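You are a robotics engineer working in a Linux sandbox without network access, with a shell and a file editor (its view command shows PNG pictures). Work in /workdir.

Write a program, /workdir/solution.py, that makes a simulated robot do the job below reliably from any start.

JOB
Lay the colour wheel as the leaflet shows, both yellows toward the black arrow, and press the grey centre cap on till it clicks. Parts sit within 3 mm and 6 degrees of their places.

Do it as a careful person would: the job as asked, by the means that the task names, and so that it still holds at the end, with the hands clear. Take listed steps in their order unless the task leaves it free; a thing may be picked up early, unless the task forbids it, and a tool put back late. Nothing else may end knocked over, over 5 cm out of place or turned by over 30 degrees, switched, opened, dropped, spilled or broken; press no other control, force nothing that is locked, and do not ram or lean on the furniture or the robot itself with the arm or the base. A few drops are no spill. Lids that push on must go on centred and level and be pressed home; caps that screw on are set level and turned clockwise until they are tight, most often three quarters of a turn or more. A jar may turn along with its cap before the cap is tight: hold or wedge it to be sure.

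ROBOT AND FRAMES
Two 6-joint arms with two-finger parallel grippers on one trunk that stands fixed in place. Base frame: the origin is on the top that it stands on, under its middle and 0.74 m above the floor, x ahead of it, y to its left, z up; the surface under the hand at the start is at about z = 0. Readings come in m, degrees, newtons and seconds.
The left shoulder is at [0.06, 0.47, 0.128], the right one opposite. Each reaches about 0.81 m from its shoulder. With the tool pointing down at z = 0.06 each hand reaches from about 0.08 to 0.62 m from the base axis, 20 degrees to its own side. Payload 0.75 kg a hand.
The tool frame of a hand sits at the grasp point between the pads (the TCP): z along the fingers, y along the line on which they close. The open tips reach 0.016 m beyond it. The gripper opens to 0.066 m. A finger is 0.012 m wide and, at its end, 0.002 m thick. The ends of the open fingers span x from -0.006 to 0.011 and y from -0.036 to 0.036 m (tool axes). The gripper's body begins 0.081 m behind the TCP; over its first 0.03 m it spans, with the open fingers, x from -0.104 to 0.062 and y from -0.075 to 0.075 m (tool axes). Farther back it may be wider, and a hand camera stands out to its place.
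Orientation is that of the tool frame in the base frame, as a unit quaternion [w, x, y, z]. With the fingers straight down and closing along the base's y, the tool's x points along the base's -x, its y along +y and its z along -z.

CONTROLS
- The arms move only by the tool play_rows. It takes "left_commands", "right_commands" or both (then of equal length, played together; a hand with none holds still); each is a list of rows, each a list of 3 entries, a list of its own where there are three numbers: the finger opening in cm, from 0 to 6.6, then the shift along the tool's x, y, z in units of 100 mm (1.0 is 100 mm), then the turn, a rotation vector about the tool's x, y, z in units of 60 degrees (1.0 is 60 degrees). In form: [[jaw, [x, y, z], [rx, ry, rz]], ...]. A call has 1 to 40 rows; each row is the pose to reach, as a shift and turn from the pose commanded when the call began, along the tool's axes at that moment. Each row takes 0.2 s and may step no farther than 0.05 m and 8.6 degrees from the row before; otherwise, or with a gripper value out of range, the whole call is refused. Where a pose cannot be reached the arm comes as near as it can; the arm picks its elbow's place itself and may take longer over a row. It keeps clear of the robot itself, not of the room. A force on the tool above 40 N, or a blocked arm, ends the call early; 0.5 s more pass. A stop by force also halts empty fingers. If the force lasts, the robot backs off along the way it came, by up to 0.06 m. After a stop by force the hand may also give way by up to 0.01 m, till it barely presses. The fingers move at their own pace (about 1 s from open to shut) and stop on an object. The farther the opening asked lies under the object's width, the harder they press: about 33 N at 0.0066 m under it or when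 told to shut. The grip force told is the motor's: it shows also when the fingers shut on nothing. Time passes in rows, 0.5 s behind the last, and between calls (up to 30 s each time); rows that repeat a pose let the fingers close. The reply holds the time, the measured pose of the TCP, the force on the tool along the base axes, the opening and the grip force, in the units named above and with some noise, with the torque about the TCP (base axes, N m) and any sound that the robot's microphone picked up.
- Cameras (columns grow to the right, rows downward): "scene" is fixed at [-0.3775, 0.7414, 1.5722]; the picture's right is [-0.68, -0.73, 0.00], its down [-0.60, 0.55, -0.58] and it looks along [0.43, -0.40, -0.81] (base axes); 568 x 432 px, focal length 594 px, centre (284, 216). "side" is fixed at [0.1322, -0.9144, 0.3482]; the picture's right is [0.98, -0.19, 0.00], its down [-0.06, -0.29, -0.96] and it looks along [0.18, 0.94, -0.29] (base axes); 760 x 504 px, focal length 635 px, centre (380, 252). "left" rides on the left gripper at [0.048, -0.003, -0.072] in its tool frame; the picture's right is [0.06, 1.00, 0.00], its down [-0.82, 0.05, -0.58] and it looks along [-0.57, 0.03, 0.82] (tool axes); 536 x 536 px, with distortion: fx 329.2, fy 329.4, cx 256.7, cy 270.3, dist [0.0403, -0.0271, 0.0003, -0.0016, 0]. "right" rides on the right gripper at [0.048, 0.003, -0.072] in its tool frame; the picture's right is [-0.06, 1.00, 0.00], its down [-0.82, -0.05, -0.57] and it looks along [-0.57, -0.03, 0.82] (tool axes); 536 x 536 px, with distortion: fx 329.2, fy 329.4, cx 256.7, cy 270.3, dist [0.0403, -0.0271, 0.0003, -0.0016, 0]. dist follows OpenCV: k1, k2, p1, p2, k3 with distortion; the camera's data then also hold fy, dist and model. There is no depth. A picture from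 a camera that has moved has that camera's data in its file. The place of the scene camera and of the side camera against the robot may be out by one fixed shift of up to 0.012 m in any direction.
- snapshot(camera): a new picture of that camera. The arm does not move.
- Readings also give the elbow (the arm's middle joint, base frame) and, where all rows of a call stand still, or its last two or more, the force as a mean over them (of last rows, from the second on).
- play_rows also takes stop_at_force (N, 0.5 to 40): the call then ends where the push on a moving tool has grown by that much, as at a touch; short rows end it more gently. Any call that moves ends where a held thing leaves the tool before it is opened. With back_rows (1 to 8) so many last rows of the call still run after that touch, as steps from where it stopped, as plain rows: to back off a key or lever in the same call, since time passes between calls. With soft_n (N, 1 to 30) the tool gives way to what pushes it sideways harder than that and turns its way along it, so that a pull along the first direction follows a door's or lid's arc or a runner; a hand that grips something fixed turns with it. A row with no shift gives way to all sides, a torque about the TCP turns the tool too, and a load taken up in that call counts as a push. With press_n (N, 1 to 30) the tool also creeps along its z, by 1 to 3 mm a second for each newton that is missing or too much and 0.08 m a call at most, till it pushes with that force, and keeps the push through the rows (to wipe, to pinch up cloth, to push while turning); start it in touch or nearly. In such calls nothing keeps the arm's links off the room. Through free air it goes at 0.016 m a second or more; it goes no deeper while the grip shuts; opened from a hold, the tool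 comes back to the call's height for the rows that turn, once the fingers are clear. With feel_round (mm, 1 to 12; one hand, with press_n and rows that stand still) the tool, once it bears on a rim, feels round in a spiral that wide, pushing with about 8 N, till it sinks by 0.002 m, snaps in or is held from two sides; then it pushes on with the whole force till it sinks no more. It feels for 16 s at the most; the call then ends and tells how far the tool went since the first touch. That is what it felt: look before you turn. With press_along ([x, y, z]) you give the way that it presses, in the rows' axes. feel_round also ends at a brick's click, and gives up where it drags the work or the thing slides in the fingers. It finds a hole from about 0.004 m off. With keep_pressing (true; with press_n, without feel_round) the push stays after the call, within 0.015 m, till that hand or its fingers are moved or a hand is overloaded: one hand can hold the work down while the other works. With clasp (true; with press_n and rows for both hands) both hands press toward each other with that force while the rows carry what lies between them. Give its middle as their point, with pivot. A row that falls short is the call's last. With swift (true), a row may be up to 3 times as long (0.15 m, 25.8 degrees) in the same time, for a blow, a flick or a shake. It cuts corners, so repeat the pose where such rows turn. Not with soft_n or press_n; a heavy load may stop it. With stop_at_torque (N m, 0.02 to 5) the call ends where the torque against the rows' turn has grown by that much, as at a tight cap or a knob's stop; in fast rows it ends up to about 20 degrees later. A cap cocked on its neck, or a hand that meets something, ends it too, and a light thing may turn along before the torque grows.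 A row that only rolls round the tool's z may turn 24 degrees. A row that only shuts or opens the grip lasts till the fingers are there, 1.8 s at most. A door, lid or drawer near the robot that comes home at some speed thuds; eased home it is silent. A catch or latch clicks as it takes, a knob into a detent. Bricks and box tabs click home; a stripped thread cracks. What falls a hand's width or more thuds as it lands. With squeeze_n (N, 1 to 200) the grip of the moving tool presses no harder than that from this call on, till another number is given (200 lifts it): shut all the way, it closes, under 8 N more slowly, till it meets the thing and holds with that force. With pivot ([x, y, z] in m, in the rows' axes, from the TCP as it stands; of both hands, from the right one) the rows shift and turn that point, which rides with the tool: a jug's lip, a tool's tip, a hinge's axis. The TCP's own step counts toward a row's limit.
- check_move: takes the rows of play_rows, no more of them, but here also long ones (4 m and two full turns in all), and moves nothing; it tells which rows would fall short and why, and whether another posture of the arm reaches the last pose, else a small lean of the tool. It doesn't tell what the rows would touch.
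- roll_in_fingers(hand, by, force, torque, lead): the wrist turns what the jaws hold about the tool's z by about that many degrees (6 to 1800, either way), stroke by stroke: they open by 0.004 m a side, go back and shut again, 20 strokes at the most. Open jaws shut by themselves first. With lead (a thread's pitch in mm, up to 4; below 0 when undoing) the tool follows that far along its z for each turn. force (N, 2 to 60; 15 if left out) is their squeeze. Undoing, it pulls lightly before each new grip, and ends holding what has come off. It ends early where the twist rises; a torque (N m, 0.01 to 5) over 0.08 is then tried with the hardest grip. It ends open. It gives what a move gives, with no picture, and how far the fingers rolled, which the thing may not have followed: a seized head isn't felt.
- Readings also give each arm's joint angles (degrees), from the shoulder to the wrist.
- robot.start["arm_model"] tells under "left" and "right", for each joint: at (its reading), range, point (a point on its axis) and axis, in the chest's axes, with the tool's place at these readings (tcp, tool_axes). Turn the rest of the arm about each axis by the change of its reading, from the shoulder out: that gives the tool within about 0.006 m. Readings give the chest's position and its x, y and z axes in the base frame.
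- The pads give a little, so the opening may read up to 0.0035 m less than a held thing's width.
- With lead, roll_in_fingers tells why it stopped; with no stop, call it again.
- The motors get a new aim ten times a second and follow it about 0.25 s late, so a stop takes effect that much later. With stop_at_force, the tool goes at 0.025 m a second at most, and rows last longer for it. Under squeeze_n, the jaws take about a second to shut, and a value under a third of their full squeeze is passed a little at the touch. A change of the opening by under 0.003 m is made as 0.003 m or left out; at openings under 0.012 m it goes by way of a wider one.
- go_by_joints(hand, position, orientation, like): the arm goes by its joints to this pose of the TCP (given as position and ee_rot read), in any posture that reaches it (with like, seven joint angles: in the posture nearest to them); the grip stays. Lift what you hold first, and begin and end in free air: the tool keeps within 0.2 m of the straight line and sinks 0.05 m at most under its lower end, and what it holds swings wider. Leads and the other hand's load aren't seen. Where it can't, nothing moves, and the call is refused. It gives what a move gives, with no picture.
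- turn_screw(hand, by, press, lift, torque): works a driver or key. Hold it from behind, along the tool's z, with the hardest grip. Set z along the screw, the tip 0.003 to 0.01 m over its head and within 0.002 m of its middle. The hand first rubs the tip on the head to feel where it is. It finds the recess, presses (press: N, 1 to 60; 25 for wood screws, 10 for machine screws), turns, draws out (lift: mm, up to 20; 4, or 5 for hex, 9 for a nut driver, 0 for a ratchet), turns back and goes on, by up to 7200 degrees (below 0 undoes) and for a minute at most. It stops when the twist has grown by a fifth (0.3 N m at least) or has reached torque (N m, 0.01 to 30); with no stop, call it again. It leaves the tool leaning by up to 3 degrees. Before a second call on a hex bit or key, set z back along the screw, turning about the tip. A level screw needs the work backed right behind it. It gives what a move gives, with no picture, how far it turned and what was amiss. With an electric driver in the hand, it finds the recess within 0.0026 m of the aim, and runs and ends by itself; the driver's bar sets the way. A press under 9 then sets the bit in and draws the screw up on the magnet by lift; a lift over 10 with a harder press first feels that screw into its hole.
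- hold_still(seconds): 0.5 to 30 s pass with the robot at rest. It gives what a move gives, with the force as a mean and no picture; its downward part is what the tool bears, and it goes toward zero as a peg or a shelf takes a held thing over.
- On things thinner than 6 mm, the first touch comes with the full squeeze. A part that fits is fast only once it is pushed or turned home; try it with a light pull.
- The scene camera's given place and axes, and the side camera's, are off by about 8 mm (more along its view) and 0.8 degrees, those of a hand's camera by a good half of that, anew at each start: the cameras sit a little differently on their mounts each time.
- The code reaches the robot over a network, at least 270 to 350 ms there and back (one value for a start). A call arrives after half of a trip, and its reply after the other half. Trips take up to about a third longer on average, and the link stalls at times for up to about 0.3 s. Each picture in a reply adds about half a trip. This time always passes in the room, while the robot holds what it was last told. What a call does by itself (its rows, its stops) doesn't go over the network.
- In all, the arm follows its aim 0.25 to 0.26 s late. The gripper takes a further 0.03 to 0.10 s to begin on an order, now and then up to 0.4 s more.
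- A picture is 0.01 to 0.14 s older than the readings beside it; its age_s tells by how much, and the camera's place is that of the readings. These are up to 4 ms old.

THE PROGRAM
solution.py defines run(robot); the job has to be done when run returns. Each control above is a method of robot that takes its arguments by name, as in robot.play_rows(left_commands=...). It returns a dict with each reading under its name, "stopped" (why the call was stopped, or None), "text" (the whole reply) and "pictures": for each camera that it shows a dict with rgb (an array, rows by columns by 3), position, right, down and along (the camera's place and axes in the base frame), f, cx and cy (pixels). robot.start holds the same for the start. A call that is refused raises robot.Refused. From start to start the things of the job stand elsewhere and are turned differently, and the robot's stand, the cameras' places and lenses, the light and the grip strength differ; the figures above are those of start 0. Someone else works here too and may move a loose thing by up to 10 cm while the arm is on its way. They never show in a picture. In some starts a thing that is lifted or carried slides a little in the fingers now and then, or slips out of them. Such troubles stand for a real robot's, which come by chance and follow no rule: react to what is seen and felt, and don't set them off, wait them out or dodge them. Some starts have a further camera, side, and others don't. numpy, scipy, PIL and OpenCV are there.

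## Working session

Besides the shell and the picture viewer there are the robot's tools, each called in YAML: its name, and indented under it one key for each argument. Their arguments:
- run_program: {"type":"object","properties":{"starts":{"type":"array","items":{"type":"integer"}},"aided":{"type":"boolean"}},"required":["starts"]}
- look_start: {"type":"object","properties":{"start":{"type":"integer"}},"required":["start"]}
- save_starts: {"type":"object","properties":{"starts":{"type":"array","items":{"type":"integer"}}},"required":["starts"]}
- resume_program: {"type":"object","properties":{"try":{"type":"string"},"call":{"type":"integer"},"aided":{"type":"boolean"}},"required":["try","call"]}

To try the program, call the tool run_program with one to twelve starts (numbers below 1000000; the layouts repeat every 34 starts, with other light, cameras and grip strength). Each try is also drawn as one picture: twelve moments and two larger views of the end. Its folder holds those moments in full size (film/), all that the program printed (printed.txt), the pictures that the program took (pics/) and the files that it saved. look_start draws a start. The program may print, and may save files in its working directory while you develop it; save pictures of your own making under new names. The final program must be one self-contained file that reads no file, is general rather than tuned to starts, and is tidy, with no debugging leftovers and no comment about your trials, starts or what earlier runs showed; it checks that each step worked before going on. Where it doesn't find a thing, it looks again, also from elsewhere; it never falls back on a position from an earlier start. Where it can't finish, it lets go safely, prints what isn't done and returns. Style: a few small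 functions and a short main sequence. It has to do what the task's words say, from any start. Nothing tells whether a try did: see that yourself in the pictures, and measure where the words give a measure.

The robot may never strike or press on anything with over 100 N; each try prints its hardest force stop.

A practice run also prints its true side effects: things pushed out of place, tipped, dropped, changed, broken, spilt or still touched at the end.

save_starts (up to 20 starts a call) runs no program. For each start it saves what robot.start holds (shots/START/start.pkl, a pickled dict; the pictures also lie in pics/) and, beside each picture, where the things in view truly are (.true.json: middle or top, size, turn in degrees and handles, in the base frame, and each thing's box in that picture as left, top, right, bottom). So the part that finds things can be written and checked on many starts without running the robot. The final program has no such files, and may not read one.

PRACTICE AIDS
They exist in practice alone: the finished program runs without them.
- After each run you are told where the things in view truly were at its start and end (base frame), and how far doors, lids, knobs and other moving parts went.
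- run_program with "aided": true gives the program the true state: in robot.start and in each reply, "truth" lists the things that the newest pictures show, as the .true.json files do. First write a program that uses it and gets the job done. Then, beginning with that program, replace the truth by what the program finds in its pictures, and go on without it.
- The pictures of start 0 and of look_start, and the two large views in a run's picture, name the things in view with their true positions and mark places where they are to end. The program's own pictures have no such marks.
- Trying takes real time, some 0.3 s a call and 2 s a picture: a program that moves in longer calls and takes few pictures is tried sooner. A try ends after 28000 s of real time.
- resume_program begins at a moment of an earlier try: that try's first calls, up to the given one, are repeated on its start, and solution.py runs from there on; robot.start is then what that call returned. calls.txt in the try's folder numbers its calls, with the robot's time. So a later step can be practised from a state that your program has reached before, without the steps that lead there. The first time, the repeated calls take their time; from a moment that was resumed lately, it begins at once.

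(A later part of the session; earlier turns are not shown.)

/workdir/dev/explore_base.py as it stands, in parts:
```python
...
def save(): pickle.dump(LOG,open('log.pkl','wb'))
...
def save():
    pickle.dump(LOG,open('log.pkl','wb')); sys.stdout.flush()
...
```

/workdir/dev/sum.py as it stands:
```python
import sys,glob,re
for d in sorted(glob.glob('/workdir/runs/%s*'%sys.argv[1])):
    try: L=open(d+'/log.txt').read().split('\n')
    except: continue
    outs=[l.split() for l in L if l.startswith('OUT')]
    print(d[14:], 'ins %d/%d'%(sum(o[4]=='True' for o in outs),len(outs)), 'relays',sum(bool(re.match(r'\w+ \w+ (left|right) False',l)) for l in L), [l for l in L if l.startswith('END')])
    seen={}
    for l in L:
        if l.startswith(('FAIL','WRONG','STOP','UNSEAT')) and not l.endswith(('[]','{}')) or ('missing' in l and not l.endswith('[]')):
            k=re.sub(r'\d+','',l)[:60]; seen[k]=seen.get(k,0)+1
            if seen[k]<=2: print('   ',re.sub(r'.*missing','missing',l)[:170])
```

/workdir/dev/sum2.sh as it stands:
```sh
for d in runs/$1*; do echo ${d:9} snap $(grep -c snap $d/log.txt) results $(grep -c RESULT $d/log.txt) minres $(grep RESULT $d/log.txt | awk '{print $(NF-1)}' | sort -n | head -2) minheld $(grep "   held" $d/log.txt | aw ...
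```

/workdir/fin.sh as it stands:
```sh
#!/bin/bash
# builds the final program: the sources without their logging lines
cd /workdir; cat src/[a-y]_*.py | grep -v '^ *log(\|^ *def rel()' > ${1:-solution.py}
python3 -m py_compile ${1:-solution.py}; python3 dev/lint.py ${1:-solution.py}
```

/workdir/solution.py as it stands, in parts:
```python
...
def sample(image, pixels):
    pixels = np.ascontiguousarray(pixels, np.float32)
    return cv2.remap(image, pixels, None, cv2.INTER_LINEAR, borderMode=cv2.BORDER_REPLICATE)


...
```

```bash
cd /workdir; python3 dev/sum.py 053 | cut -c1-110; bash dev/sum2.sh 053; grep -h "press" runs/05[123]*/log.txt | awk '/snap/{print $2}' | sort -n | uniq -c; grep -h "press" runs/05[123]*/log.txt | grep snap | head -5
```

```text
053_start376804 ins 18/18 relays 6 ['END 1730.3 781 1096 146 241']
053_start4094 ins 18/19 relays 4 ['END 1658.5 749 1066 145 244']
053_start543210 ins 18/19 relays 5 ['END 1696.2 753 1031 146 241']
053_start653368 ins 18/20 relays 5 ['END 1773.6 794 1110 140 241']
053_start664352 ins 19/19 relays 5 ['END 1681.3 755 1068 145 241']
053_start672255 ins 20/21 relays 7 ['END 1869.5 831 1142 164 241']
    FAIL red kite Setback('the fingers missed it') 63 ['', '']
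053_start755617 ins 18/19 relays 6 ['END 1708.6 771 1056 142 241']
053_start788788 ins 18/19 relays 5 ['END 1754.7 779 1122 158 241']
    FAIL yellow segment Setback('it is not where it was') 98 ['', '']
053_start812345 ins 18/18 relays 2 ['END 1719.7 757 1098 144 241']
    FAIL yellow segment Setback('the fingers missed it') 98 ['', '']
053_start901234 ins 18/19 relays 5 ['END 1759.3 782 1094 152 241']
    FAIL amber segment Setback('the fingers missed it') 108 ['', '']
start376804 snap 1 results 19 minres 0.82 0.83 minheld 0.71 0.73 minboard 0.63 0.65
start4094 snap 1 results 19 minres 0.81 0.84 minheld 0.72 0.74 minboard 0.58 0.61
start543210 snap 1 results 19 minres 0.80 0.82 minheld 0.68 0.68 minboard 0.58 0.63
start653368 snap 1 results 19 minres 0.83 0.83 minheld 0.71 0.78 minboard 0.60 0.60
start664352 snap 1 results 19 minres 0.83 0.84 minheld 0.69 0.72 minboard 0.60 0.61
start672255 snap 1 results 20 minres 0.83 0.86 minheld 0.70 0.73 minboard 0.62 0.62
start755617 snap 1 results 19 minres 0.80 0.81 minheld 0.73 0.75 minboard 0.58 0.60
start788788 snap 1 results 18 minres 0.81 0.82 minheld 0.74 0.75 minboard 0.65 0.66
start812345 snap 1 results 18 minres 0.81 0.84 minheld 0.72 0.74 minboard 0.51 0.54
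start901234 snap 1 results 18 minres 0.82 0.83 minheld 0.68 0.77 minboard 0.50 0.57
     12 2
      6 3
      7 4
      1 8
    press 4 [ 1.5   0.3   0.14  0.1  -0.07 -0.34] heard: snap
    press 2 [ 1.2   0.97  0.99  0.27 -0.43  0.05] heard: snap
    press 2 [ 0.01 -1.14  0.21 -0.2   0.09 -0.04] heard: snap
    press 4 [-2.25 -0.08  0.56 -0.29  0.47 -0.01] heard: snap
    press 2 [ 0.6  -0.59  0.06  0.13 -0.08 -0.3 ] heard: snap
```

```bash
cd /workdir && for d in runs/05[123]*; do awk -v d=${d:9} '/^RESULT/{r=$0; getline; if ($0 ~ /^[a-z]+ [a-z]+ (left|right) /) print d, r}' $d/log.txt; done | cut -c1-140; grep -h "^UNSEAT" runs/05[123]*/log.txt | sort | uniq -c
```

```text
start755516 RESULT 79 orange triangle [ 0.19  0.43  4.03 -0.96  0.49 -0.11] 0.83 4.8
start664352 RESULT 112 amber segment [-0.09 -0.74  3.87 -1.49 -4.94 -0.04] 0.84 5.8
start672255 RESULT 106 green triangle [-0.23  0.1   3.29 -0.43  1.42 -0.22] 0.98 4.8
start672255 RESULT 112 green triangle [-0.65  0.64  5.63 -0.33 -0.36  0.04] 0.91 6.1
     89 UNSEAT []
```

```bash
cd /workdir && ./fin.sh | grep -v "unused local" ; cp solution.py /tmp/final_v2.py; diff /tmp/final_v1.py solution.py; python3 -c "
import random; random.seed(77)
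L=random.sample(range(34),12); print([l+34*random.randrange(10,29000) for l in L], L)"; ls runs | sed 's/.*start//' | sort -un | tr '\n' ' '
```

```text
unused globals ['run']
unused attrs set()
913c913
<         found = [s for s in found if s.weight > 0.45 and has_knob(view, s)]
---
>         found = [s for s in found if s.weight > 0.55 or s.weight > 0.4 and has_knob(view, s)]
[162400, 619670, 702962, 736889, 558082, 3052, 948569, 312231, 31941, 931107, 554219, 192742] [16, 20, 12, 7, 6, 26, 3, 9, 15, 17, 19, 30]
1 3 7 8 10 12 17 19 20 24 31 32 34 35 36 37 38 39 40 41 42 43 44 45 46 47 48 49 50 51 52 53 54 55 56 57 58 59 60 61 62 63 64 65 66 67 68 69 70 71 72 73 74 75 76 77 78 79 80 81 82 83 90 92 93 105 108 111 114 117 126 130 135 148 151 1207 2321 4094 5321 6264 24361 72901 77013 162667 185124 185247 185839 202726 219674 221928 228486 233703 240393 294239 322659 333223 336076 349783 370087 376804 402742 427308 430022 462597 543210 601105 653368 664352 672255 697446 755516 755617 769792 788788 812345 901234 
```

run_program:
  starts: [162400,619670,702962,736889,558082,3052,948569,312231,31941,931107,554219,192742]

```text
start 162400: the program ran to its end; ended at 1791 s after 794 calls; force stops 0; side effects: none; picture: runs/054_start162400/film.png
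truly, at the start (base frame, m): colour wheel board middle [0.39, -0.1, 0.019], turned -90.0 degrees; yellow kite middle [0.113, 0.03, 0.014], turned -19.0 degrees; red kite middle [0.18, 0.304, 0.014], turned -108.0 degrees; blue kite middle [0.478, 0.104, 0.014], turned -144.0 degrees; orange triangle middle [0.507, -0.307, 0.014], turned 174.0 degrees; violet triangle middle [0.329, -0.353, 0.014], turned 59.0 degrees; green triangle middle [0.35, -0.518, 0.014], turned 139.0 degrees; yellow segment middle [0.184, -0.074, 0.014], turned -99.0 degrees; amber segment middle [0.336, 0.109, 0.014], turned -64.0 degrees; orange segment middle [0.237, -0.553, 0.014], turned 27.0 degrees; scarlet segment middle [0.392, 0.272, 0.014], turned -163.0 degrees; red segment middle [0.204, 0.056, 0.014], turned 118.0 degrees; magenta segment middle [0.6, -0.388, 0.014], turned -166.0 degrees; violet segment middle [0.349, 0.201, 0.014], turned 94.0 degrees; indigo segment middle [0.077, -0.245, 0.014], turned -162.0 degrees; blue segment middle [0.48, 0.237, 0.014], turned 153.0 degrees
truly, at the end (base frame, m): colour wheel board middle [0.387, -0.1, 0.019], turned -90.0 degrees; yellow kite middle [0.425, -0.1, 0.03], turned -90.0 degrees; red kite middle [0.368, -0.132, 0.03], turned 150.0 degrees; blue kite middle [0.369, -0.068, 0.03], turned 30.0 degrees; orange triangle middle [0.417, -0.15, 0.03], turned -150.0 degrees; violet triangle middle [0.33, -0.099, 0.03], turned 90.0 degrees; green triangle middle [0.416, -0.05, 0.03], turned -30.0 degrees; yellow segment middle [0.483, -0.1, 0.03], turned -90.0 degrees; amber segment middle [0.471, -0.148, 0.03], turned -119.0 degrees; orange segment middle [0.436, -0.184, 0.03], turned -150.0 degrees; scarlet segment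 middle [0.388, -0.197, 0.03], turned -180.0 degrees; red segment middle [0.339, -0.184, 0.03], turned 150.0 degrees; magenta segment middle [0.304, -0.149, 0.03], turned 120.0 degrees; violet segment middle [0.29, -0.101, 0.03], turned 91.0 degrees; indigo segment middle [0.303, -0.052, 0.03], turned 60.0 degrees; blue segment middle [0.339, -0.016, 0.03], turned 30.0 degrees

start 619670: the program ran to its end; ended at 1803 s after 787 calls; force stops 0; side effects: none; picture: runs/054_start619670/film.png
truly, at the start (base frame, m): colour wheel board middle [0.346, -0.012, 0.019], turned -92.0 degrees; yellow kite middle [0.374, 0.316, 0.014], turned -81.0 degrees; red kite middle [0.573, 0.337, 0.014], turned -68.0 degrees; blue kite middle [0.395, 0.196, 0.014], turned 23.0 degrees; orange triangle middle [0.525, -0.254, 0.014], turned 152.0 degrees; violet triangle middle [0.313, -0.236, 0.014], turned 8.0 degrees; green triangle middle [0.321, -0.376, 0.014], turned -122.0 degrees; yellow segment middle [0.123, -0.136, 0.014], turned 31.0 degrees; amber segment middle [0.27, 0.265, 0.014], turned 41.0 degrees; orange segment middle [0.087, -0.208, 0.014], turned -177.0 degrees; scarlet segment middle [0.034, 0.146, 0.014], turned 27.0 degrees; red segment middle [0.23, 0.413, 0.014], turned 151.0 degrees; magenta segment middle [0.28, -0.521, 0.014], turned -65.0 degrees; violet segment middle [0.019, 0.274, 0.014], turned 25.0 degrees; indigo segment middle [0.421, -0.278, 0.014], turned -168.0 degrees; blue segment middle [0.123, -0.012, 0.014], turned -123.0 degrees
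truly, at the end (base frame, m): colour wheel board middle [0.345, -0.012, 0.019], turned -91.0 degrees; yellow kite middle [0.383, -0.014, 0.03], turned -91.0 degrees; red kite middle [0.326, -0.044, 0.03], turned 149.0 degrees; blue kite middle [0.327, 0.02, 0.03], turned 29.0 degrees; orange triangle middle [0.374, -0.062, 0.03], turned -151.0 degrees; violet triangle middle [0.288, -0.01, 0.03], turned 89.0 degrees; green triangle middle [0.376, 0.036, 0.03], turned -31.0 degrees; yellow segment middle [0.442, -0.014, 0.03], turned -91.0 degrees; amber segment middle [0.428, -0.062, 0.03], turned -121.0 degrees; orange segment middle [0.392, -0.097, 0.03], turned -151.0 degrees; scarlet segment middle [0.343, -0.109, 0.03], turned 179.0 degrees; red segment middle [0.296, -0.095, 0.03], turned 149.0 degrees; magenta segment middle [0.261, -0.059, 0.03], turned 119.0 degrees; violet segment middle [0.249, -0.01, 0.03], turned 89.0 degrees; indigo segment middle [0.263, 0.039, 0.03], turned 59.0 degrees; blue segment middle [0.299, 0.072, 0.03], turned 29.0 degrees
The yellow kite needs another try: it is not where it was

start 702962: the program ran to its end; ended at 2030 s after 879 calls; force stops 0; side effects: none; picture: runs/054_start702962/film.png
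truly, at the start (base frame, m): colour wheel board middle [0.412, 0.117, 0.019], turned -88.0 degrees; yellow kite middle [0.486, 0.375, 0.014], turned -69.0 degrees; red kite middle [0.529, 0.504, 0.014], turned -136.0 degrees; blue kite middle [0.3, 0.382, 0.014], turned 95.0 degrees; orange triangle middle [0.561, -0.194, 0.014], turned 21.0 degrees; violet triangle middle [0.389, -0.12, 0.014], turned -109.0 degrees; green triangle middle [0.361, -0.307, 0.014], turned -86.0 degrees; yellow segment middle [0.195, 0.051, 0.014], turned -175.0 degrees; amber segment middle [0.217, 0.156, 0.014], turned 103.0 degrees; orange segment middle [0.586, -0.298, 0.014], turned 11.0 degrees; scarlet segment middle [0.266, 0.31, 0.014], turned 9.0 degrees; red segment middle [0.144, 0.249, 0.014], turned 51.0 degrees; magenta segment middle [0.269, -0.221, 0.014], turned -167.0 degrees; violet segment middle [0.347, 0.455, 0.014], turned -12.0 degrees; indigo segment middle [0.075, -0.058, 0.014], turned 173.0 degrees; blue segment middle [0.526, 0.59, 0.014], turned 166.0 degrees
truly, at the end (base frame, m): colour wheel board middle [0.411, 0.117, 0.019], turned -88.0 degrees; yellow kite middle [0.449, 0.118, 0.03], turned -88.0 degrees; red kite middle [0.394, 0.084, 0.03], turned 152.0 degrees; blue kite middle [0.391, 0.149, 0.03], turned 32.0 degrees; orange triangle middle [0.442, 0.068, 0.03], turned -148.0 degrees; violet triangle middle [0.354, 0.113, 0.03], turned 92.0 degrees; green triangle middle [0.44, 0.166, 0.03], turned -28.0 degrees; yellow segment middle [0.508, 0.121, 0.03], turned -88.0 degrees; amber segment middle [0.497, 0.072, 0.03], turned -118.0 degrees; orange segment middle [0.462, 0.035, 0.03], turned -148.0 degrees; scarlet segment middle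 [0.415, 0.02, 0.03], turned -178.0 degrees; red segment middle [0.366, 0.031, 0.03], turned 152.0 degrees; magenta segment middle [0.329, 0.065, 0.03], turned 123.0 degrees; violet segment middle [0.314, 0.113, 0.03], turned 92.0 degrees; indigo segment middle [0.326, 0.163, 0.03], turned 62.0 degrees; blue segment middle [0.36, 0.198, 0.03], turned 32.0 degrees
The amber segment needs another try: its pocket is out of reach in this grasp

start 736889: the program ran to its end; ended at 1820 s after 795 calls; force stops 0; side effects: none; picture: runs/054_start736889/film.png
truly, at the start (base frame, m): colour wheel board middle [0.43, -0.077, 0.019], turned -90.0 degrees; yellow kite middle [0.431, 0.419, 0.014], turned 114.0 degrees; red kite middle [0.496, 0.281, 0.014], turned 30.0 degrees; blue kite middle [0.445, 0.143, 0.014], turned -150.0 degrees; orange triangle middle [0.531, -0.327, 0.014], turned -113.0 degrees; violet triangle middle [0.14, -0.144, 0.014], turned -167.0 degrees; green triangle middle [0.367, -0.381, 0.014], turned 21.0 degrees; yellow segment middle [0.186, -0.222, 0.014], turned -136.0 degrees; amber segment middle [0.251, 0.353, 0.014], turned 5.0 degrees; orange segment middle [0.215, -0.426, 0.014], turned -81.0 degrees; scarlet segment middle [0.284, 0.167, 0.014], turned -10.0 degrees; red segment middle [0.195, 0.102, 0.014], turned 15.0 degrees; magenta segment middle [0.2, -0.025, 0.014], turned 143.0 degrees; violet segment middle [0.08, 0.101, 0.014], turned -92.0 degrees; indigo segment middle [0.442, -0.472, 0.014], turned 82.0 degrees; blue segment middle [0.35, 0.446, 0.014], turned -98.0 degrees
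truly, at the end (base frame, m): colour wheel board middle [0.43, -0.077, 0.019], turned -90.0 degrees; yellow kite middle [0.468, -0.077, 0.03], turned -90.0 degrees; red kite middle [0.411, -0.109, 0.03], turned 150.0 degrees; blue kite middle [0.411, -0.044, 0.03], turned 30.0 degrees; orange triangle middle [0.459, -0.127, 0.03], turned -150.0 degrees; violet triangle middle [0.373, -0.075, 0.03], turned 90.0 degrees; green triangle middle [0.458, -0.028, 0.03], turned -30.0 degrees; yellow segment middle [0.526, -0.077, 0.03], turned -91.0 degrees; amber segment middle [0.513, -0.125, 0.03], turned -120.0 degrees; orange segment middle [0.477, -0.161, 0.03], turned -151.0 degrees; scarlet segment middle [0.429, -0.173, 0.03], turned -180.0 degrees; red segment middle [0.381, -0.161, 0.03], turned 150.0 degrees; magenta segment middle [0.346, -0.125, 0.03], turned 119.0 degrees; violet segment middle [0.333, -0.076, 0.03], turned 90.0 degrees; indigo segment middle [0.346, -0.028, 0.03], turned 60.0 degrees; blue segment middle [0.381, 0.007, 0.03], turned 29.0 degrees

start 558082: the program ran to its end; ended at 1561 s after 692 calls; force stops 0; side effects: none; picture: runs/054_start558082/film.png
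truly, at the start (base frame, m): colour wheel board middle [0.34, 0.05, 0.019], turned -90.0 degrees; yellow kite middle [0.424, 0.282, 0.014], turned -93.0 degrees; red kite middle [0.324, 0.496, 0.014], turned 47.0 degrees; blue kite middle [0.518, 0.415, 0.014], turned -157.0 degrees; orange triangle middle [0.45, -0.178, 0.014], turned 95.0 degrees; violet triangle middle [0.252, -0.171, 0.014], turned 17.0 degrees; green triangle middle [0.514, -0.129, 0.014], turned 87.0 degrees; yellow segment middle [0.126, 0.084, 0.014], turned 107.0 degrees; amber segment middle [0.174, 0.348, 0.014], turned -35.0 degrees; orange segment middle [0.17, -0.253, 0.014], turned 170.0 degrees; scarlet segment middle [0.207, 0.253, 0.014], turned 8.0 degrees; red segment middle [0.508, 0.227, 0.014], turned -175.0 degrees; magenta segment middle [0.047, -0.096, 0.014], turned 34.0 degrees; violet segment middle [0.298, 0.243, 0.014], turned -126.0 degrees; indigo segment middle [0.417, -0.294, 0.014], turned -17.0 degrees; blue segment middle [0.514, 0.329, 0.014], turned 18.0 degrees
truly, at the end (base frame, m): colour wheel board middle [0.34, 0.048, 0.019], turned -90.0 degrees; yellow kite middle [0.377, 0.048, 0.03], turned -90.0 degrees; red kite middle [0.321, 0.016, 0.03], turned 150.0 degrees; blue kite middle [0.321, 0.08, 0.03], turned 30.0 degrees; orange triangle middle [0.369, -0.001, 0.03], turned -150.0 degrees; violet triangle middle [0.282, 0.049, 0.03], turned 90.0 degrees; green triangle middle [0.369, 0.098, 0.03], turned -30.0 degrees; yellow segment middle [0.437, 0.048, 0.03], turned -90.0 degrees; amber segment middle [0.423, -0.001, 0.03], turned -121.0 degrees; orange segment middle [0.387, -0.036, 0.03], turned -150.0 degrees; scarlet segment middle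 [0.339, -0.049, 0.03], turned -180.0 degrees; red segment middle [0.292, -0.036, 0.03], turned 150.0 degrees; magenta segment middle [0.256, 0.0, 0.03], turned 119.0 degrees; violet segment middle [0.243, 0.048, 0.03], turned 90.0 degrees; indigo segment middle [0.256, 0.097, 0.03], turned 59.0 degrees; blue segment middle [0.291, 0.132, 0.03], turned 30.0 degrees

start 3052: the program ran to its end; ended at 1869 s after 807 calls; force stops 0; side effects: none; picture: runs/054_start3052/film.png
truly, at the start (base frame, m): colour wheel board middle [0.376, -0.088, 0.019], turned -96.0 degrees; yellow kite middle [0.088, 0.261, 0.014], turned -2.0 degrees; red kite middle [0.401, 0.269, 0.014], turned -108.0 degrees; blue kite middle [0.534, 0.249, 0.014], turned 58.0 degrees; orange triangle middle [0.524, -0.415, 0.014], turned 77.0 degrees; violet triangle middle [0.269, -0.366, 0.014], turned -19.0 degrees; green triangle middle [0.315, -0.461, 0.014], turned 2.0 degrees; yellow segment middle [0.427, -0.298, 0.014], turned 177.0 degrees; amber segment middle [0.238, 0.172, 0.014], turned 83.0 degrees; orange segment middle [0.138, -0.241, 0.014], turned -9.0 degrees; scarlet segment middle [0.102, -0.037, 0.014], turned -59.0 degrees; red segment middle [0.417, 0.118, 0.014], turned 159.0 degrees; magenta segment middle [0.149, -0.358, 0.014], turned 135.0 degrees; violet segment middle [0.322, 0.188, 0.014], turned -85.0 degrees; indigo segment middle [0.35, -0.567, 0.014], turned 130.0 degrees; blue segment middle [0.243, 0.398, 0.014], turned -132.0 degrees
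truly, at the end (base frame, m): colour wheel board middle [0.376, -0.088, 0.019], turned -96.0 degrees; yellow kite middle [0.414, -0.092, 0.03], turned -96.0 degrees; red kite middle [0.354, -0.118, 0.03], turned 144.0 degrees; blue kite middle [0.362, -0.054, 0.03], turned 24.0 degrees; orange triangle middle [0.4, -0.141, 0.03], turned -156.0 degrees; violet triangle middle [0.319, -0.082, 0.03], turned 84.0 degrees; green triangle middle [0.41, -0.041, 0.03], turned -36.0 degrees; yellow segment middle [0.473, -0.099, 0.03], turned -97.0 degrees; amber segment middle [0.454, -0.145, 0.03], turned -126.0 degrees; orange segment middle [0.415, -0.177, 0.03], turned -156.0 degrees; scarlet segment middle [0.366, -0.184, 0.03], turned 174.0 degrees; red segment middle [0.319, -0.166, 0.03], turned 144.0 degrees; magenta segment middle [0.288, -0.127, 0.03], turned 115.0 degrees; violet segment middle [0.28, -0.078, 0.03], turned 84.0 degrees; indigo segment middle [0.298, -0.031, 0.03], turned 54.0 degrees; blue segment middle [0.337, 0.0, 0.03], turned 23.0 degrees
The yellow kite needs another try: the fingers missed it

start 948569: the program ran to its end; ended at 1875 s after 818 calls; force stops 0; side effects: none; picture: runs/054_start948569/film.png
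truly, at the start (base frame, m): colour wheel board middle [0.414, 0.093, 0.019], turned -88.0 degrees; yellow kite middle [0.322, 0.406, 0.014], turned -102.0 degrees; red kite middle [0.421, 0.38, 0.014], turned 2.0 degrees; blue kite middle [0.178, 0.319, 0.014], turned 8.0 degrees; orange triangle middle [0.398, -0.422, 0.014], turned 170.0 degrees; violet triangle middle [0.592, -0.29, 0.014], turned 118.0 degrees; green triangle middle [0.416, -0.306, 0.014], turned -62.0 degrees; yellow segment middle [0.123, 0.097, 0.014], turned 168.0 degrees; amber segment middle [0.515, 0.433, 0.014], turned -62.0 degrees; orange segment middle [0.065, -0.146, 0.014], turned -155.0 degrees; scarlet segment middle [0.213, 0.543, 0.014], turned -162.0 degrees; red segment middle [0.19, 0.218, 0.014], turned 125.0 degrees; magenta segment middle [0.31, -0.194, 0.014], turned 90.0 degrees; violet segment middle [0.47, 0.29, 0.014], turned 158.0 degrees; indigo segment middle [0.194, -0.275, 0.014], turned -157.0 degrees; blue segment middle [0.312, 0.516, 0.014], turned -113.0 degrees
truly, at the end (base frame, m): colour wheel board middle [0.414, 0.094, 0.019], turned -88.0 degrees; yellow kite middle [0.452, 0.095, 0.03], turned -88.0 degrees; red kite middle [0.397, 0.061, 0.03], turned 152.0 degrees; blue kite middle [0.394, 0.126, 0.03], turned 32.0 degrees; orange triangle middle [0.445, 0.045, 0.03], turned -148.0 degrees; violet triangle middle [0.357, 0.091, 0.03], turned 92.0 degrees; green triangle middle [0.441, 0.145, 0.03], turned -28.0 degrees; yellow segment middle [0.511, 0.097, 0.03], turned -88.0 degrees; amber segment middle [0.5, 0.048, 0.03], turned -118.0 degrees; orange segment middle [0.465, 0.012, 0.03], turned -148.0 degrees; scarlet segment middle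 [0.418, -0.003, 0.03], turned -178.0 degrees; red segment middle [0.369, 0.008, 0.03], turned 151.0 degrees; magenta segment middle [0.332, 0.042, 0.03], turned 122.0 degrees; violet segment middle [0.318, 0.091, 0.03], turned 90.0 degrees; indigo segment middle [0.329, 0.139, 0.03], turned 61.0 degrees; blue segment middle [0.364, 0.176, 0.03], turned 31.0 degrees

start 312231: the program ran to its end; ended at 1966 s after 868 calls; force stops 0; side effects: none; picture: runs/054_start312231/film.png
truly, at the start (base frame, m): colour wheel board middle [0.405, 0.003, 0.019], turned -88.0 degrees; yellow kite middle [0.544, 0.203, 0.014], turned 92.0 degrees; red kite middle [0.524, 0.389, 0.014], turned -10.0 degrees; blue kite middle [0.424, 0.216, 0.014], turned 1.0 degrees; orange triangle middle [0.552, -0.214, 0.014], turned 70.0 degrees; violet triangle middle [0.076, -0.102, 0.014], turned 36.0 degrees; green triangle middle [0.476, -0.492, 0.014], turned -124.0 degrees; yellow segment middle [0.248, -0.189, 0.014], turned -122.0 degrees; amber segment middle [0.174, 0.114, 0.014], turned 21.0 degrees; orange segment middle [0.299, -0.418, 0.014], turned -78.0 degrees; scarlet segment middle [0.269, 0.284, 0.014], turned 9.0 degrees; red segment middle [0.368, 0.387, 0.014], turned -175.0 degrees; magenta segment middle [0.176, -0.343, 0.014], turned 16.0 degrees; violet segment middle [0.437, 0.5, 0.014], turned -101.0 degrees; indigo segment middle [0.478, -0.319, 0.014], turned -86.0 degrees; blue segment middle [0.296, 0.21, 0.014], turned 19.0 degrees
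truly, at the end (base frame, m): colour wheel board middle [0.403, 0.005, 0.019], turned -88.0 degrees; yellow kite middle [0.44, 0.007, 0.03], turned -88.0 degrees; red kite middle [0.385, -0.027, 0.03], turned 152.0 degrees; blue kite middle [0.382, 0.037, 0.03], turned 32.0 degrees; orange triangle middle [0.434, -0.043, 0.03], turned -148.0 degrees; violet triangle middle [0.346, 0.005, 0.03], turned 92.0 degrees; green triangle middle [0.43, 0.057, 0.03], turned -28.0 degrees; yellow segment middle [0.499, 0.009, 0.03], turned -88.0 degrees; amber segment middle [0.489, -0.039, 0.03], turned -118.0 degrees; orange segment middle [0.455, -0.076, 0.03], turned -148.0 degrees; scarlet segment middle [0.407, -0.091, 0.03], turned -177.0 degrees; red segment middle [0.358, -0.08, 0.03], turned 152.0 degrees; magenta segment middle [0.322, -0.046, 0.03], turned 122.0 degrees; violet segment middle [0.306, 0.001, 0.03], turned 94.0 degrees; indigo segment middle [0.317, 0.051, 0.03], turned 62.0 degrees; blue segment middle [0.351, 0.086, 0.03], turned 32.0 degrees
The yellow segment needs another try: the fingers missed it

start 31941: the program ran to its end; ended at 1866 s after 799 calls; force stops 0; side effects: none; picture: runs/054_start31941/film.png
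truly, at the start (base frame, m): colour wheel board middle [0.414, -0.075, 0.019], turned -94.0 degrees; yellow kite middle [0.464, 0.222, 0.014], turned -66.0 degrees; red kite middle [0.124, 0.347, 0.014], turned 86.0 degrees; blue kite middle [0.06, 0.14, 0.014], turned -144.0 degrees; orange triangle middle [0.245, -0.329, 0.014], turned 100.0 degrees; violet triangle middle [0.595, -0.308, 0.014], turned 26.0 degrees; green triangle middle [0.221, -0.462, 0.014], turned 56.0 degrees; yellow segment middle [0.415, -0.548, 0.014], turned -158.0 degrees; amber segment middle [0.401, 0.118, 0.014], turned 160.0 degrees; orange segment middle [0.168, -0.208, 0.014], turned -94.0 degrees; scarlet segment middle [0.449, 0.305, 0.014], turned 170.0 degrees; red segment middle [0.296, 0.222, 0.014], turned 86.0 degrees; magenta segment middle [0.077, -0.204, 0.014], turned 64.0 degrees; violet segment middle [0.252, 0.428, 0.014], turned -42.0 degrees; indigo segment middle [0.564, -0.416, 0.014], turned -143.0 degrees; blue segment middle [0.155, -0.029, 0.014], turned -5.0 degrees
truly, at the end (base frame, m): colour wheel board middle [0.41, -0.078, 0.019], turned -94.0 degrees; yellow kite middle [0.448, -0.081, 0.03], turned -94.0 degrees; red kite middle [0.389, -0.109, 0.03], turned 146.0 degrees; blue kite middle [0.394, -0.045, 0.03], turned 26.0 degrees; orange triangle middle [0.436, -0.13, 0.03], turned -154.0 degrees; violet triangle middle [0.353, -0.072, 0.03], turned 86.0 degrees; green triangle middle [0.442, -0.031, 0.03], turned -34.0 degrees; yellow segment middle [0.506, -0.086, 0.03], turned -93.0 degrees; amber segment middle [0.489, -0.133, 0.03], turned -124.0 degrees; orange segment middle [0.451, -0.166, 0.03], turned -155.0 degrees; scarlet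 segment middle [0.402, -0.175, 0.03], turned 176.0 degrees; red segment middle [0.355, -0.158, 0.03], turned 146.0 degrees; magenta segment middle [0.322, -0.12, 0.03], turned 115.0 degrees; violet segment middle [0.314, -0.071, 0.03], turned 86.0 degrees; indigo segment middle [0.329, -0.024, 0.03], turned 56.0 degrees; blue segment middle [0.368, 0.009, 0.03], turned 24.0 degrees
The green segment needs another try: the fingers missed it

start 931107: the program ran to its end; ended at 1677 s after 751 calls; force stops 0; side effects: none; picture: runs/054_start931107/film.png
truly, at the start (base frame, m): colour wheel board middle [0.28, 0.003, 0.019], turned 86.0 degrees; yellow kite middle [0.39, 0.361, 0.014], turned -14.0 degrees; red kite middle [0.248, 0.486, 0.014], turned 67.0 degrees; blue kite middle [0.612, 0.259, 0.014], turned 61.0 degrees; orange triangle middle [0.486, -0.144, 0.014], turned -60.0 degrees; violet triangle middle [0.538, -0.351, 0.014], turned -95.0 degrees; green triangle middle [0.369, -0.32, 0.014], turned -81.0 degrees; yellow segment middle [0.373, -0.198, 0.014], turned 74.0 degrees; amber segment middle [0.227, 0.218, 0.014], turned -52.0 degrees; orange segment middle [0.106, -0.32, 0.014], turned 76.0 degrees; scarlet segment middle [0.267, 0.357, 0.014], turned 48.0 degrees; red segment middle [0.369, 0.444, 0.014], turned -161.0 degrees; magenta segment middle [0.273, -0.254, 0.014], turned 37.0 degrees; violet segment middle [0.373, 0.209, 0.014], turned -156.0 degrees; indigo segment middle [0.236, -0.338, 0.014], turned -142.0 degrees; blue segment middle [0.507, 0.029, 0.014], turned -158.0 degrees
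truly, at the end (base frame, m): colour wheel board middle [0.278, 0.006, 0.019], turned 87.0 degrees; yellow kite middle [0.241, 0.008, 0.03], turned 87.0 degrees; red kite middle [0.298, 0.037, 0.03], turned -33.0 degrees; blue kite middle [0.296, -0.029, 0.03], turned -153.0 degrees; orange triangle middle [0.252, 0.057, 0.03], turned 27.0 degrees; violet triangle middle [0.336, 0.002, 0.03], turned -93.0 degrees; green triangle middle [0.247, -0.043, 0.03], turned 147.0 degrees; yellow segment middle [0.181, 0.011, 0.03], turned 87.0 degrees; amber segment middle [0.198, 0.058, 0.03], turned 57.0 degrees; orange segment middle [0.235, 0.093, 0.03], turned 27.0 degrees; scarlet segment middle [0.284, 0.102, 0.03], turned -3.0 degrees; red segment middle [0.331, 0.087, 0.03], turned -33.0 degrees; magenta segment middle [0.364, 0.049, 0.03], turned -64.0 degrees; violet segment middle [0.375, 0.0, 0.03], turned -93.0 degrees; indigo segment middle [0.36, -0.047, 0.03], turned -124.0 degrees; blue segment middle [0.323, -0.081, 0.03], turned -153.0 degrees

start 554219: the program ran to its end; ended at 1684 s after 750 calls; force stops 0; side effects: none; picture: runs/054_start554219/film.png
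truly, at the start (base frame, m): colour wheel board middle [0.408, -0.02, 0.019], turned -105.0 degrees; yellow kite middle [0.339, 0.46, 0.014], turned 81.0 degrees; red kite middle [0.304, 0.21, 0.014], turned 15.0 degrees; blue kite middle [0.42, 0.212, 0.014], turned -80.0 degrees; orange triangle middle [0.414, -0.302, 0.014], turned 125.0 degrees; violet triangle middle [0.145, -0.027, 0.014], turned 86.0 degrees; green triangle middle [0.391, -0.47, 0.014], turned -172.0 degrees; yellow segment middle [0.587, -0.289, 0.014], turned -78.0 degrees; amber segment middle [0.217, 0.26, 0.014], turned 177.0 degrees; orange segment middle [0.252, -0.44, 0.014], turned 127.0 degrees; scarlet segment middle [0.471, 0.373, 0.014], turned -126.0 degrees; red segment middle [0.379, 0.312, 0.014], turned 47.0 degrees; magenta segment middle [0.321, -0.339, 0.014], turned 128.0 degrees; violet segment middle [0.183, 0.111, 0.014], turned 143.0 degrees; indigo segment middle [0.119, -0.168, 0.014], turned -53.0 degrees; blue segment middle [0.516, 0.191, 0.014], turned 26.0 degrees
truly, at the end (base frame, m): colour wheel board middle [0.404, -0.02, 0.019], turned -105.0 degrees; yellow kite middle [0.441, -0.03, 0.03], turned -105.0 degrees; red kite middle [0.378, -0.047, 0.03], turned 135.0 degrees; blue kite middle [0.394, 0.016, 0.03], turned 15.0 degrees; orange triangle middle [0.42, -0.076, 0.03], turned -165.0 degrees; violet triangle middle [0.349, -0.007, 0.03], turned 75.0 degrees; green triangle middle [0.445, 0.02, 0.03], turned -45.0 degrees; yellow segment middle [0.498, -0.045, 0.03], turned -105.0 degrees; amber segment middle [0.473, -0.088, 0.03], turned -135.0 degrees; orange segment middle [0.429, -0.113, 0.03], turned -166.0 degrees; scarlet segment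 middle [0.379, -0.113, 0.03], turned 166.0 degrees; red segment middle [0.336, -0.088, 0.03], turned 134.0 degrees; magenta segment middle [0.311, -0.045, 0.03], turned 105.0 degrees; violet segment middle [0.311, 0.005, 0.03], turned 75.0 degrees; indigo segment middle [0.336, 0.049, 0.03], turned 44.0 degrees; blue segment middle [0.379, 0.073, 0.03], turned 14.0 degrees

start 192742: the program ran to its end; ended at 1855 s after 822 calls; force stops 0; side effects: none; picture: runs/054_start192742/film.png
truly, at the start (base frame, m): colour wheel board middle [0.391, -0.003, 0.019], turned -90.0 degrees; yellow kite middle [0.277, 0.352, 0.014], turned 174.0 degrees; red kite middle [0.619, 0.341, 0.014], turned -36.0 degrees; blue kite middle [0.485, 0.277, 0.014], turned -56.0 degrees; orange triangle middle [0.5, -0.242, 0.014], turned -120.0 degrees; violet triangle middle [0.39, -0.219, 0.014], turned -97.0 degrees; green triangle middle [0.378, -0.37, 0.014], turned -83.0 degrees; yellow segment middle [0.167, 0.042, 0.014], turned -63.0 degrees; amber segment middle [0.322, 0.494, 0.014], turned -140.0 degrees; orange segment middle [0.276, -0.29, 0.014], turned 165.0 degrees; scarlet segment middle [0.39, 0.349, 0.014], turned -133.0 degrees; red segment middle [0.378, 0.252, 0.014], turned -29.0 degrees; magenta segment middle [0.102, -0.213, 0.014], turned 52.0 degrees; violet segment middle [0.177, 0.326, 0.014], turned -27.0 degrees; indigo segment middle [0.515, -0.401, 0.014], turned -52.0 degrees; blue segment middle [0.552, 0.449, 0.014], turned 53.0 degrees
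truly, at the end (base frame, m): colour wheel board middle [0.39, -0.005, 0.019], turned -91.0 degrees; yellow kite middle [0.427, -0.006, 0.03], turned -91.0 degrees; red kite middle [0.371, -0.037, 0.03], turned 149.0 degrees; blue kite middle [0.371, 0.027, 0.03], turned 29.0 degrees; orange triangle middle [0.418, -0.056, 0.03], turned -151.0 degrees; violet triangle middle [0.332, -0.003, 0.03], turned 89.0 degrees; green triangle middle [0.421, 0.043, 0.03], turned -31.0 degrees; yellow segment middle [0.486, -0.007, 0.03], turned -91.0 degrees; amber segment middle [0.473, -0.055, 0.03], turned -121.0 degrees; orange segment middle [0.437, -0.089, 0.03], turned -152.0 degrees; scarlet segment middle [0.389, -0.101, 0.03], turned 179.0 degrees; red segment middle [0.34, -0.088, 0.03], turned 150.0 degrees; magenta segment middle [0.305, -0.052, 0.03], turned 118.0 degrees; violet segment middle [0.293, -0.004, 0.03], turned 89.0 degrees; indigo segment middle [0.307, 0.045, 0.03], turned 59.0 degrees; blue segment middle [0.343, 0.079, 0.03], turned 28.0 degrees
```

```bash
cd /workdir; cmp solution.py /tmp/final_v2.py && echo same; wc -l solution.py; ls -d runs/054_*; ls runs/054_start162400; ls runs/054_start162400/pics | tail -14
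```

```text
same
1501 solution.py
runs/054_start162400
runs/054_start192742
runs/054_start3052
runs/054_start312231
runs/054_start31941
runs/054_start554219
runs/054_start558082
runs/054_start619670
runs/054_start702962
runs/054_start736889
runs/054_start931107
runs/054_start948569
calls.txt
film
film.png
pics
printed.txt
solution.py
826_right.json
826_right.png
830_right.json
830_right.png
848_right.json
848_right.png
850_right.json
850_right.png
852_right.json
852_right.png
854_right.json
854_right.png
857_right.json
857_right.png
```

```bash
cd /workdir; for d in runs/054_start*/; do echo "== $d"; cat $d/printed.txt; tail -n 3 $d/calls.txt | cut -c1-200; grep -ci -E "snap|click" $d/calls.txt; done
```

```text
== runs/054_start162400/
792 1783.5 s play_rows
793 1783.9 s snapshot
794 1790.5 s play_rows
197
== runs/054_start192742/
820 1848.5 s play_rows
821 1853.8 s play_rows
822 1855.0 s play_rows
199
== runs/054_start3052/
The yellow kite needs another try: the fingers missed it
805 1861.1 s snapshot
806 1865.0 s play_rows
807 1868.8 s play_rows
210
== runs/054_start312231/
The yellow segment needs another try: the fingers missed it
866 1959.2 s play_rows
867 1964.4 s play_rows
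868 1965.4 s play_rows
206
== runs/054_start31941/
The green segment needs another try: the fingers missed it
797 1857.4 s snapshot
798 1864.8 s play_rows
799 1866.2 s play_rows
205
== runs/054_start554219/
748 1676.9 s play_rows
749 1682.2 s play_rows
750 1683.5 s play_rows
191
== runs/054_start558082/
690 1550.2 s snapshot
691 1557.6 s play_rows
692 1560.9 s play_rows
185
== runs/054_start619670/
The yellow kite needs another try: it is not where it was
785 1794.1 s snapshot
786 1797.8 s play_rows
787 1802.7 s play_rows
197
== runs/054_start702962/
The amber segment needs another try: its pocket is out of reach in this grasp
877 2021.2 s play_rows
878 2026.6 s play_rows
879 2029.9 s play_rows
212
== runs/054_start736889/
793 1813.7 s play_rows
794 1818.9 s play_rows
795 1820.0 s play_rows
195
== runs/054_start931107/
749 1668.2 s play_rows
750 1673.5 s play_rows
751 1677.0 s play_rows
192
== runs/054_start948569/
816 1866.4 s play_rows
817 1871.7 s play_rows
818 1875.0 s play_rows
197
```

```bash
cd /workdir; ls runs/054_start162400/film; python3 - <<'E'
import glob,os
from PIL import Image, ImageDraw
ds=sorted(glob.glob('runs/054_start*'))
os.makedirs('v',exist_ok=True)
for part in range(2):
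    W=536
    M=Image.new('RGB',(W*3,W*2))
    for i,d in enumerate(ds[part*6:part*6+6]):
        ps=sorted(glob.glob(d+'/pics/*.png'),key=lambda p:int(os.path.basename(p).split('_')[0]))
        p=ps[-5]
        im=Image.open(p).convert('RGB').resize((W,W))
        ImageDraw.Draw(im).text((5,5),d.split('start')[1]+' '+os.path.basename(p),fill=(255,0,0))
        M.paste(im,((i%3)*W,(i//3)*W))
    M.save(f'v/end{part}.jpg',quality=90)
E
```

```text
00_0s.png
01_53s.png
02_93s.png
03_156s.png
04_249s.png
05_430s.png
06_595s.png
07_827s.png
08_1021s.png
09_1260s.png
10_1473s.png
11_1791s.png
```

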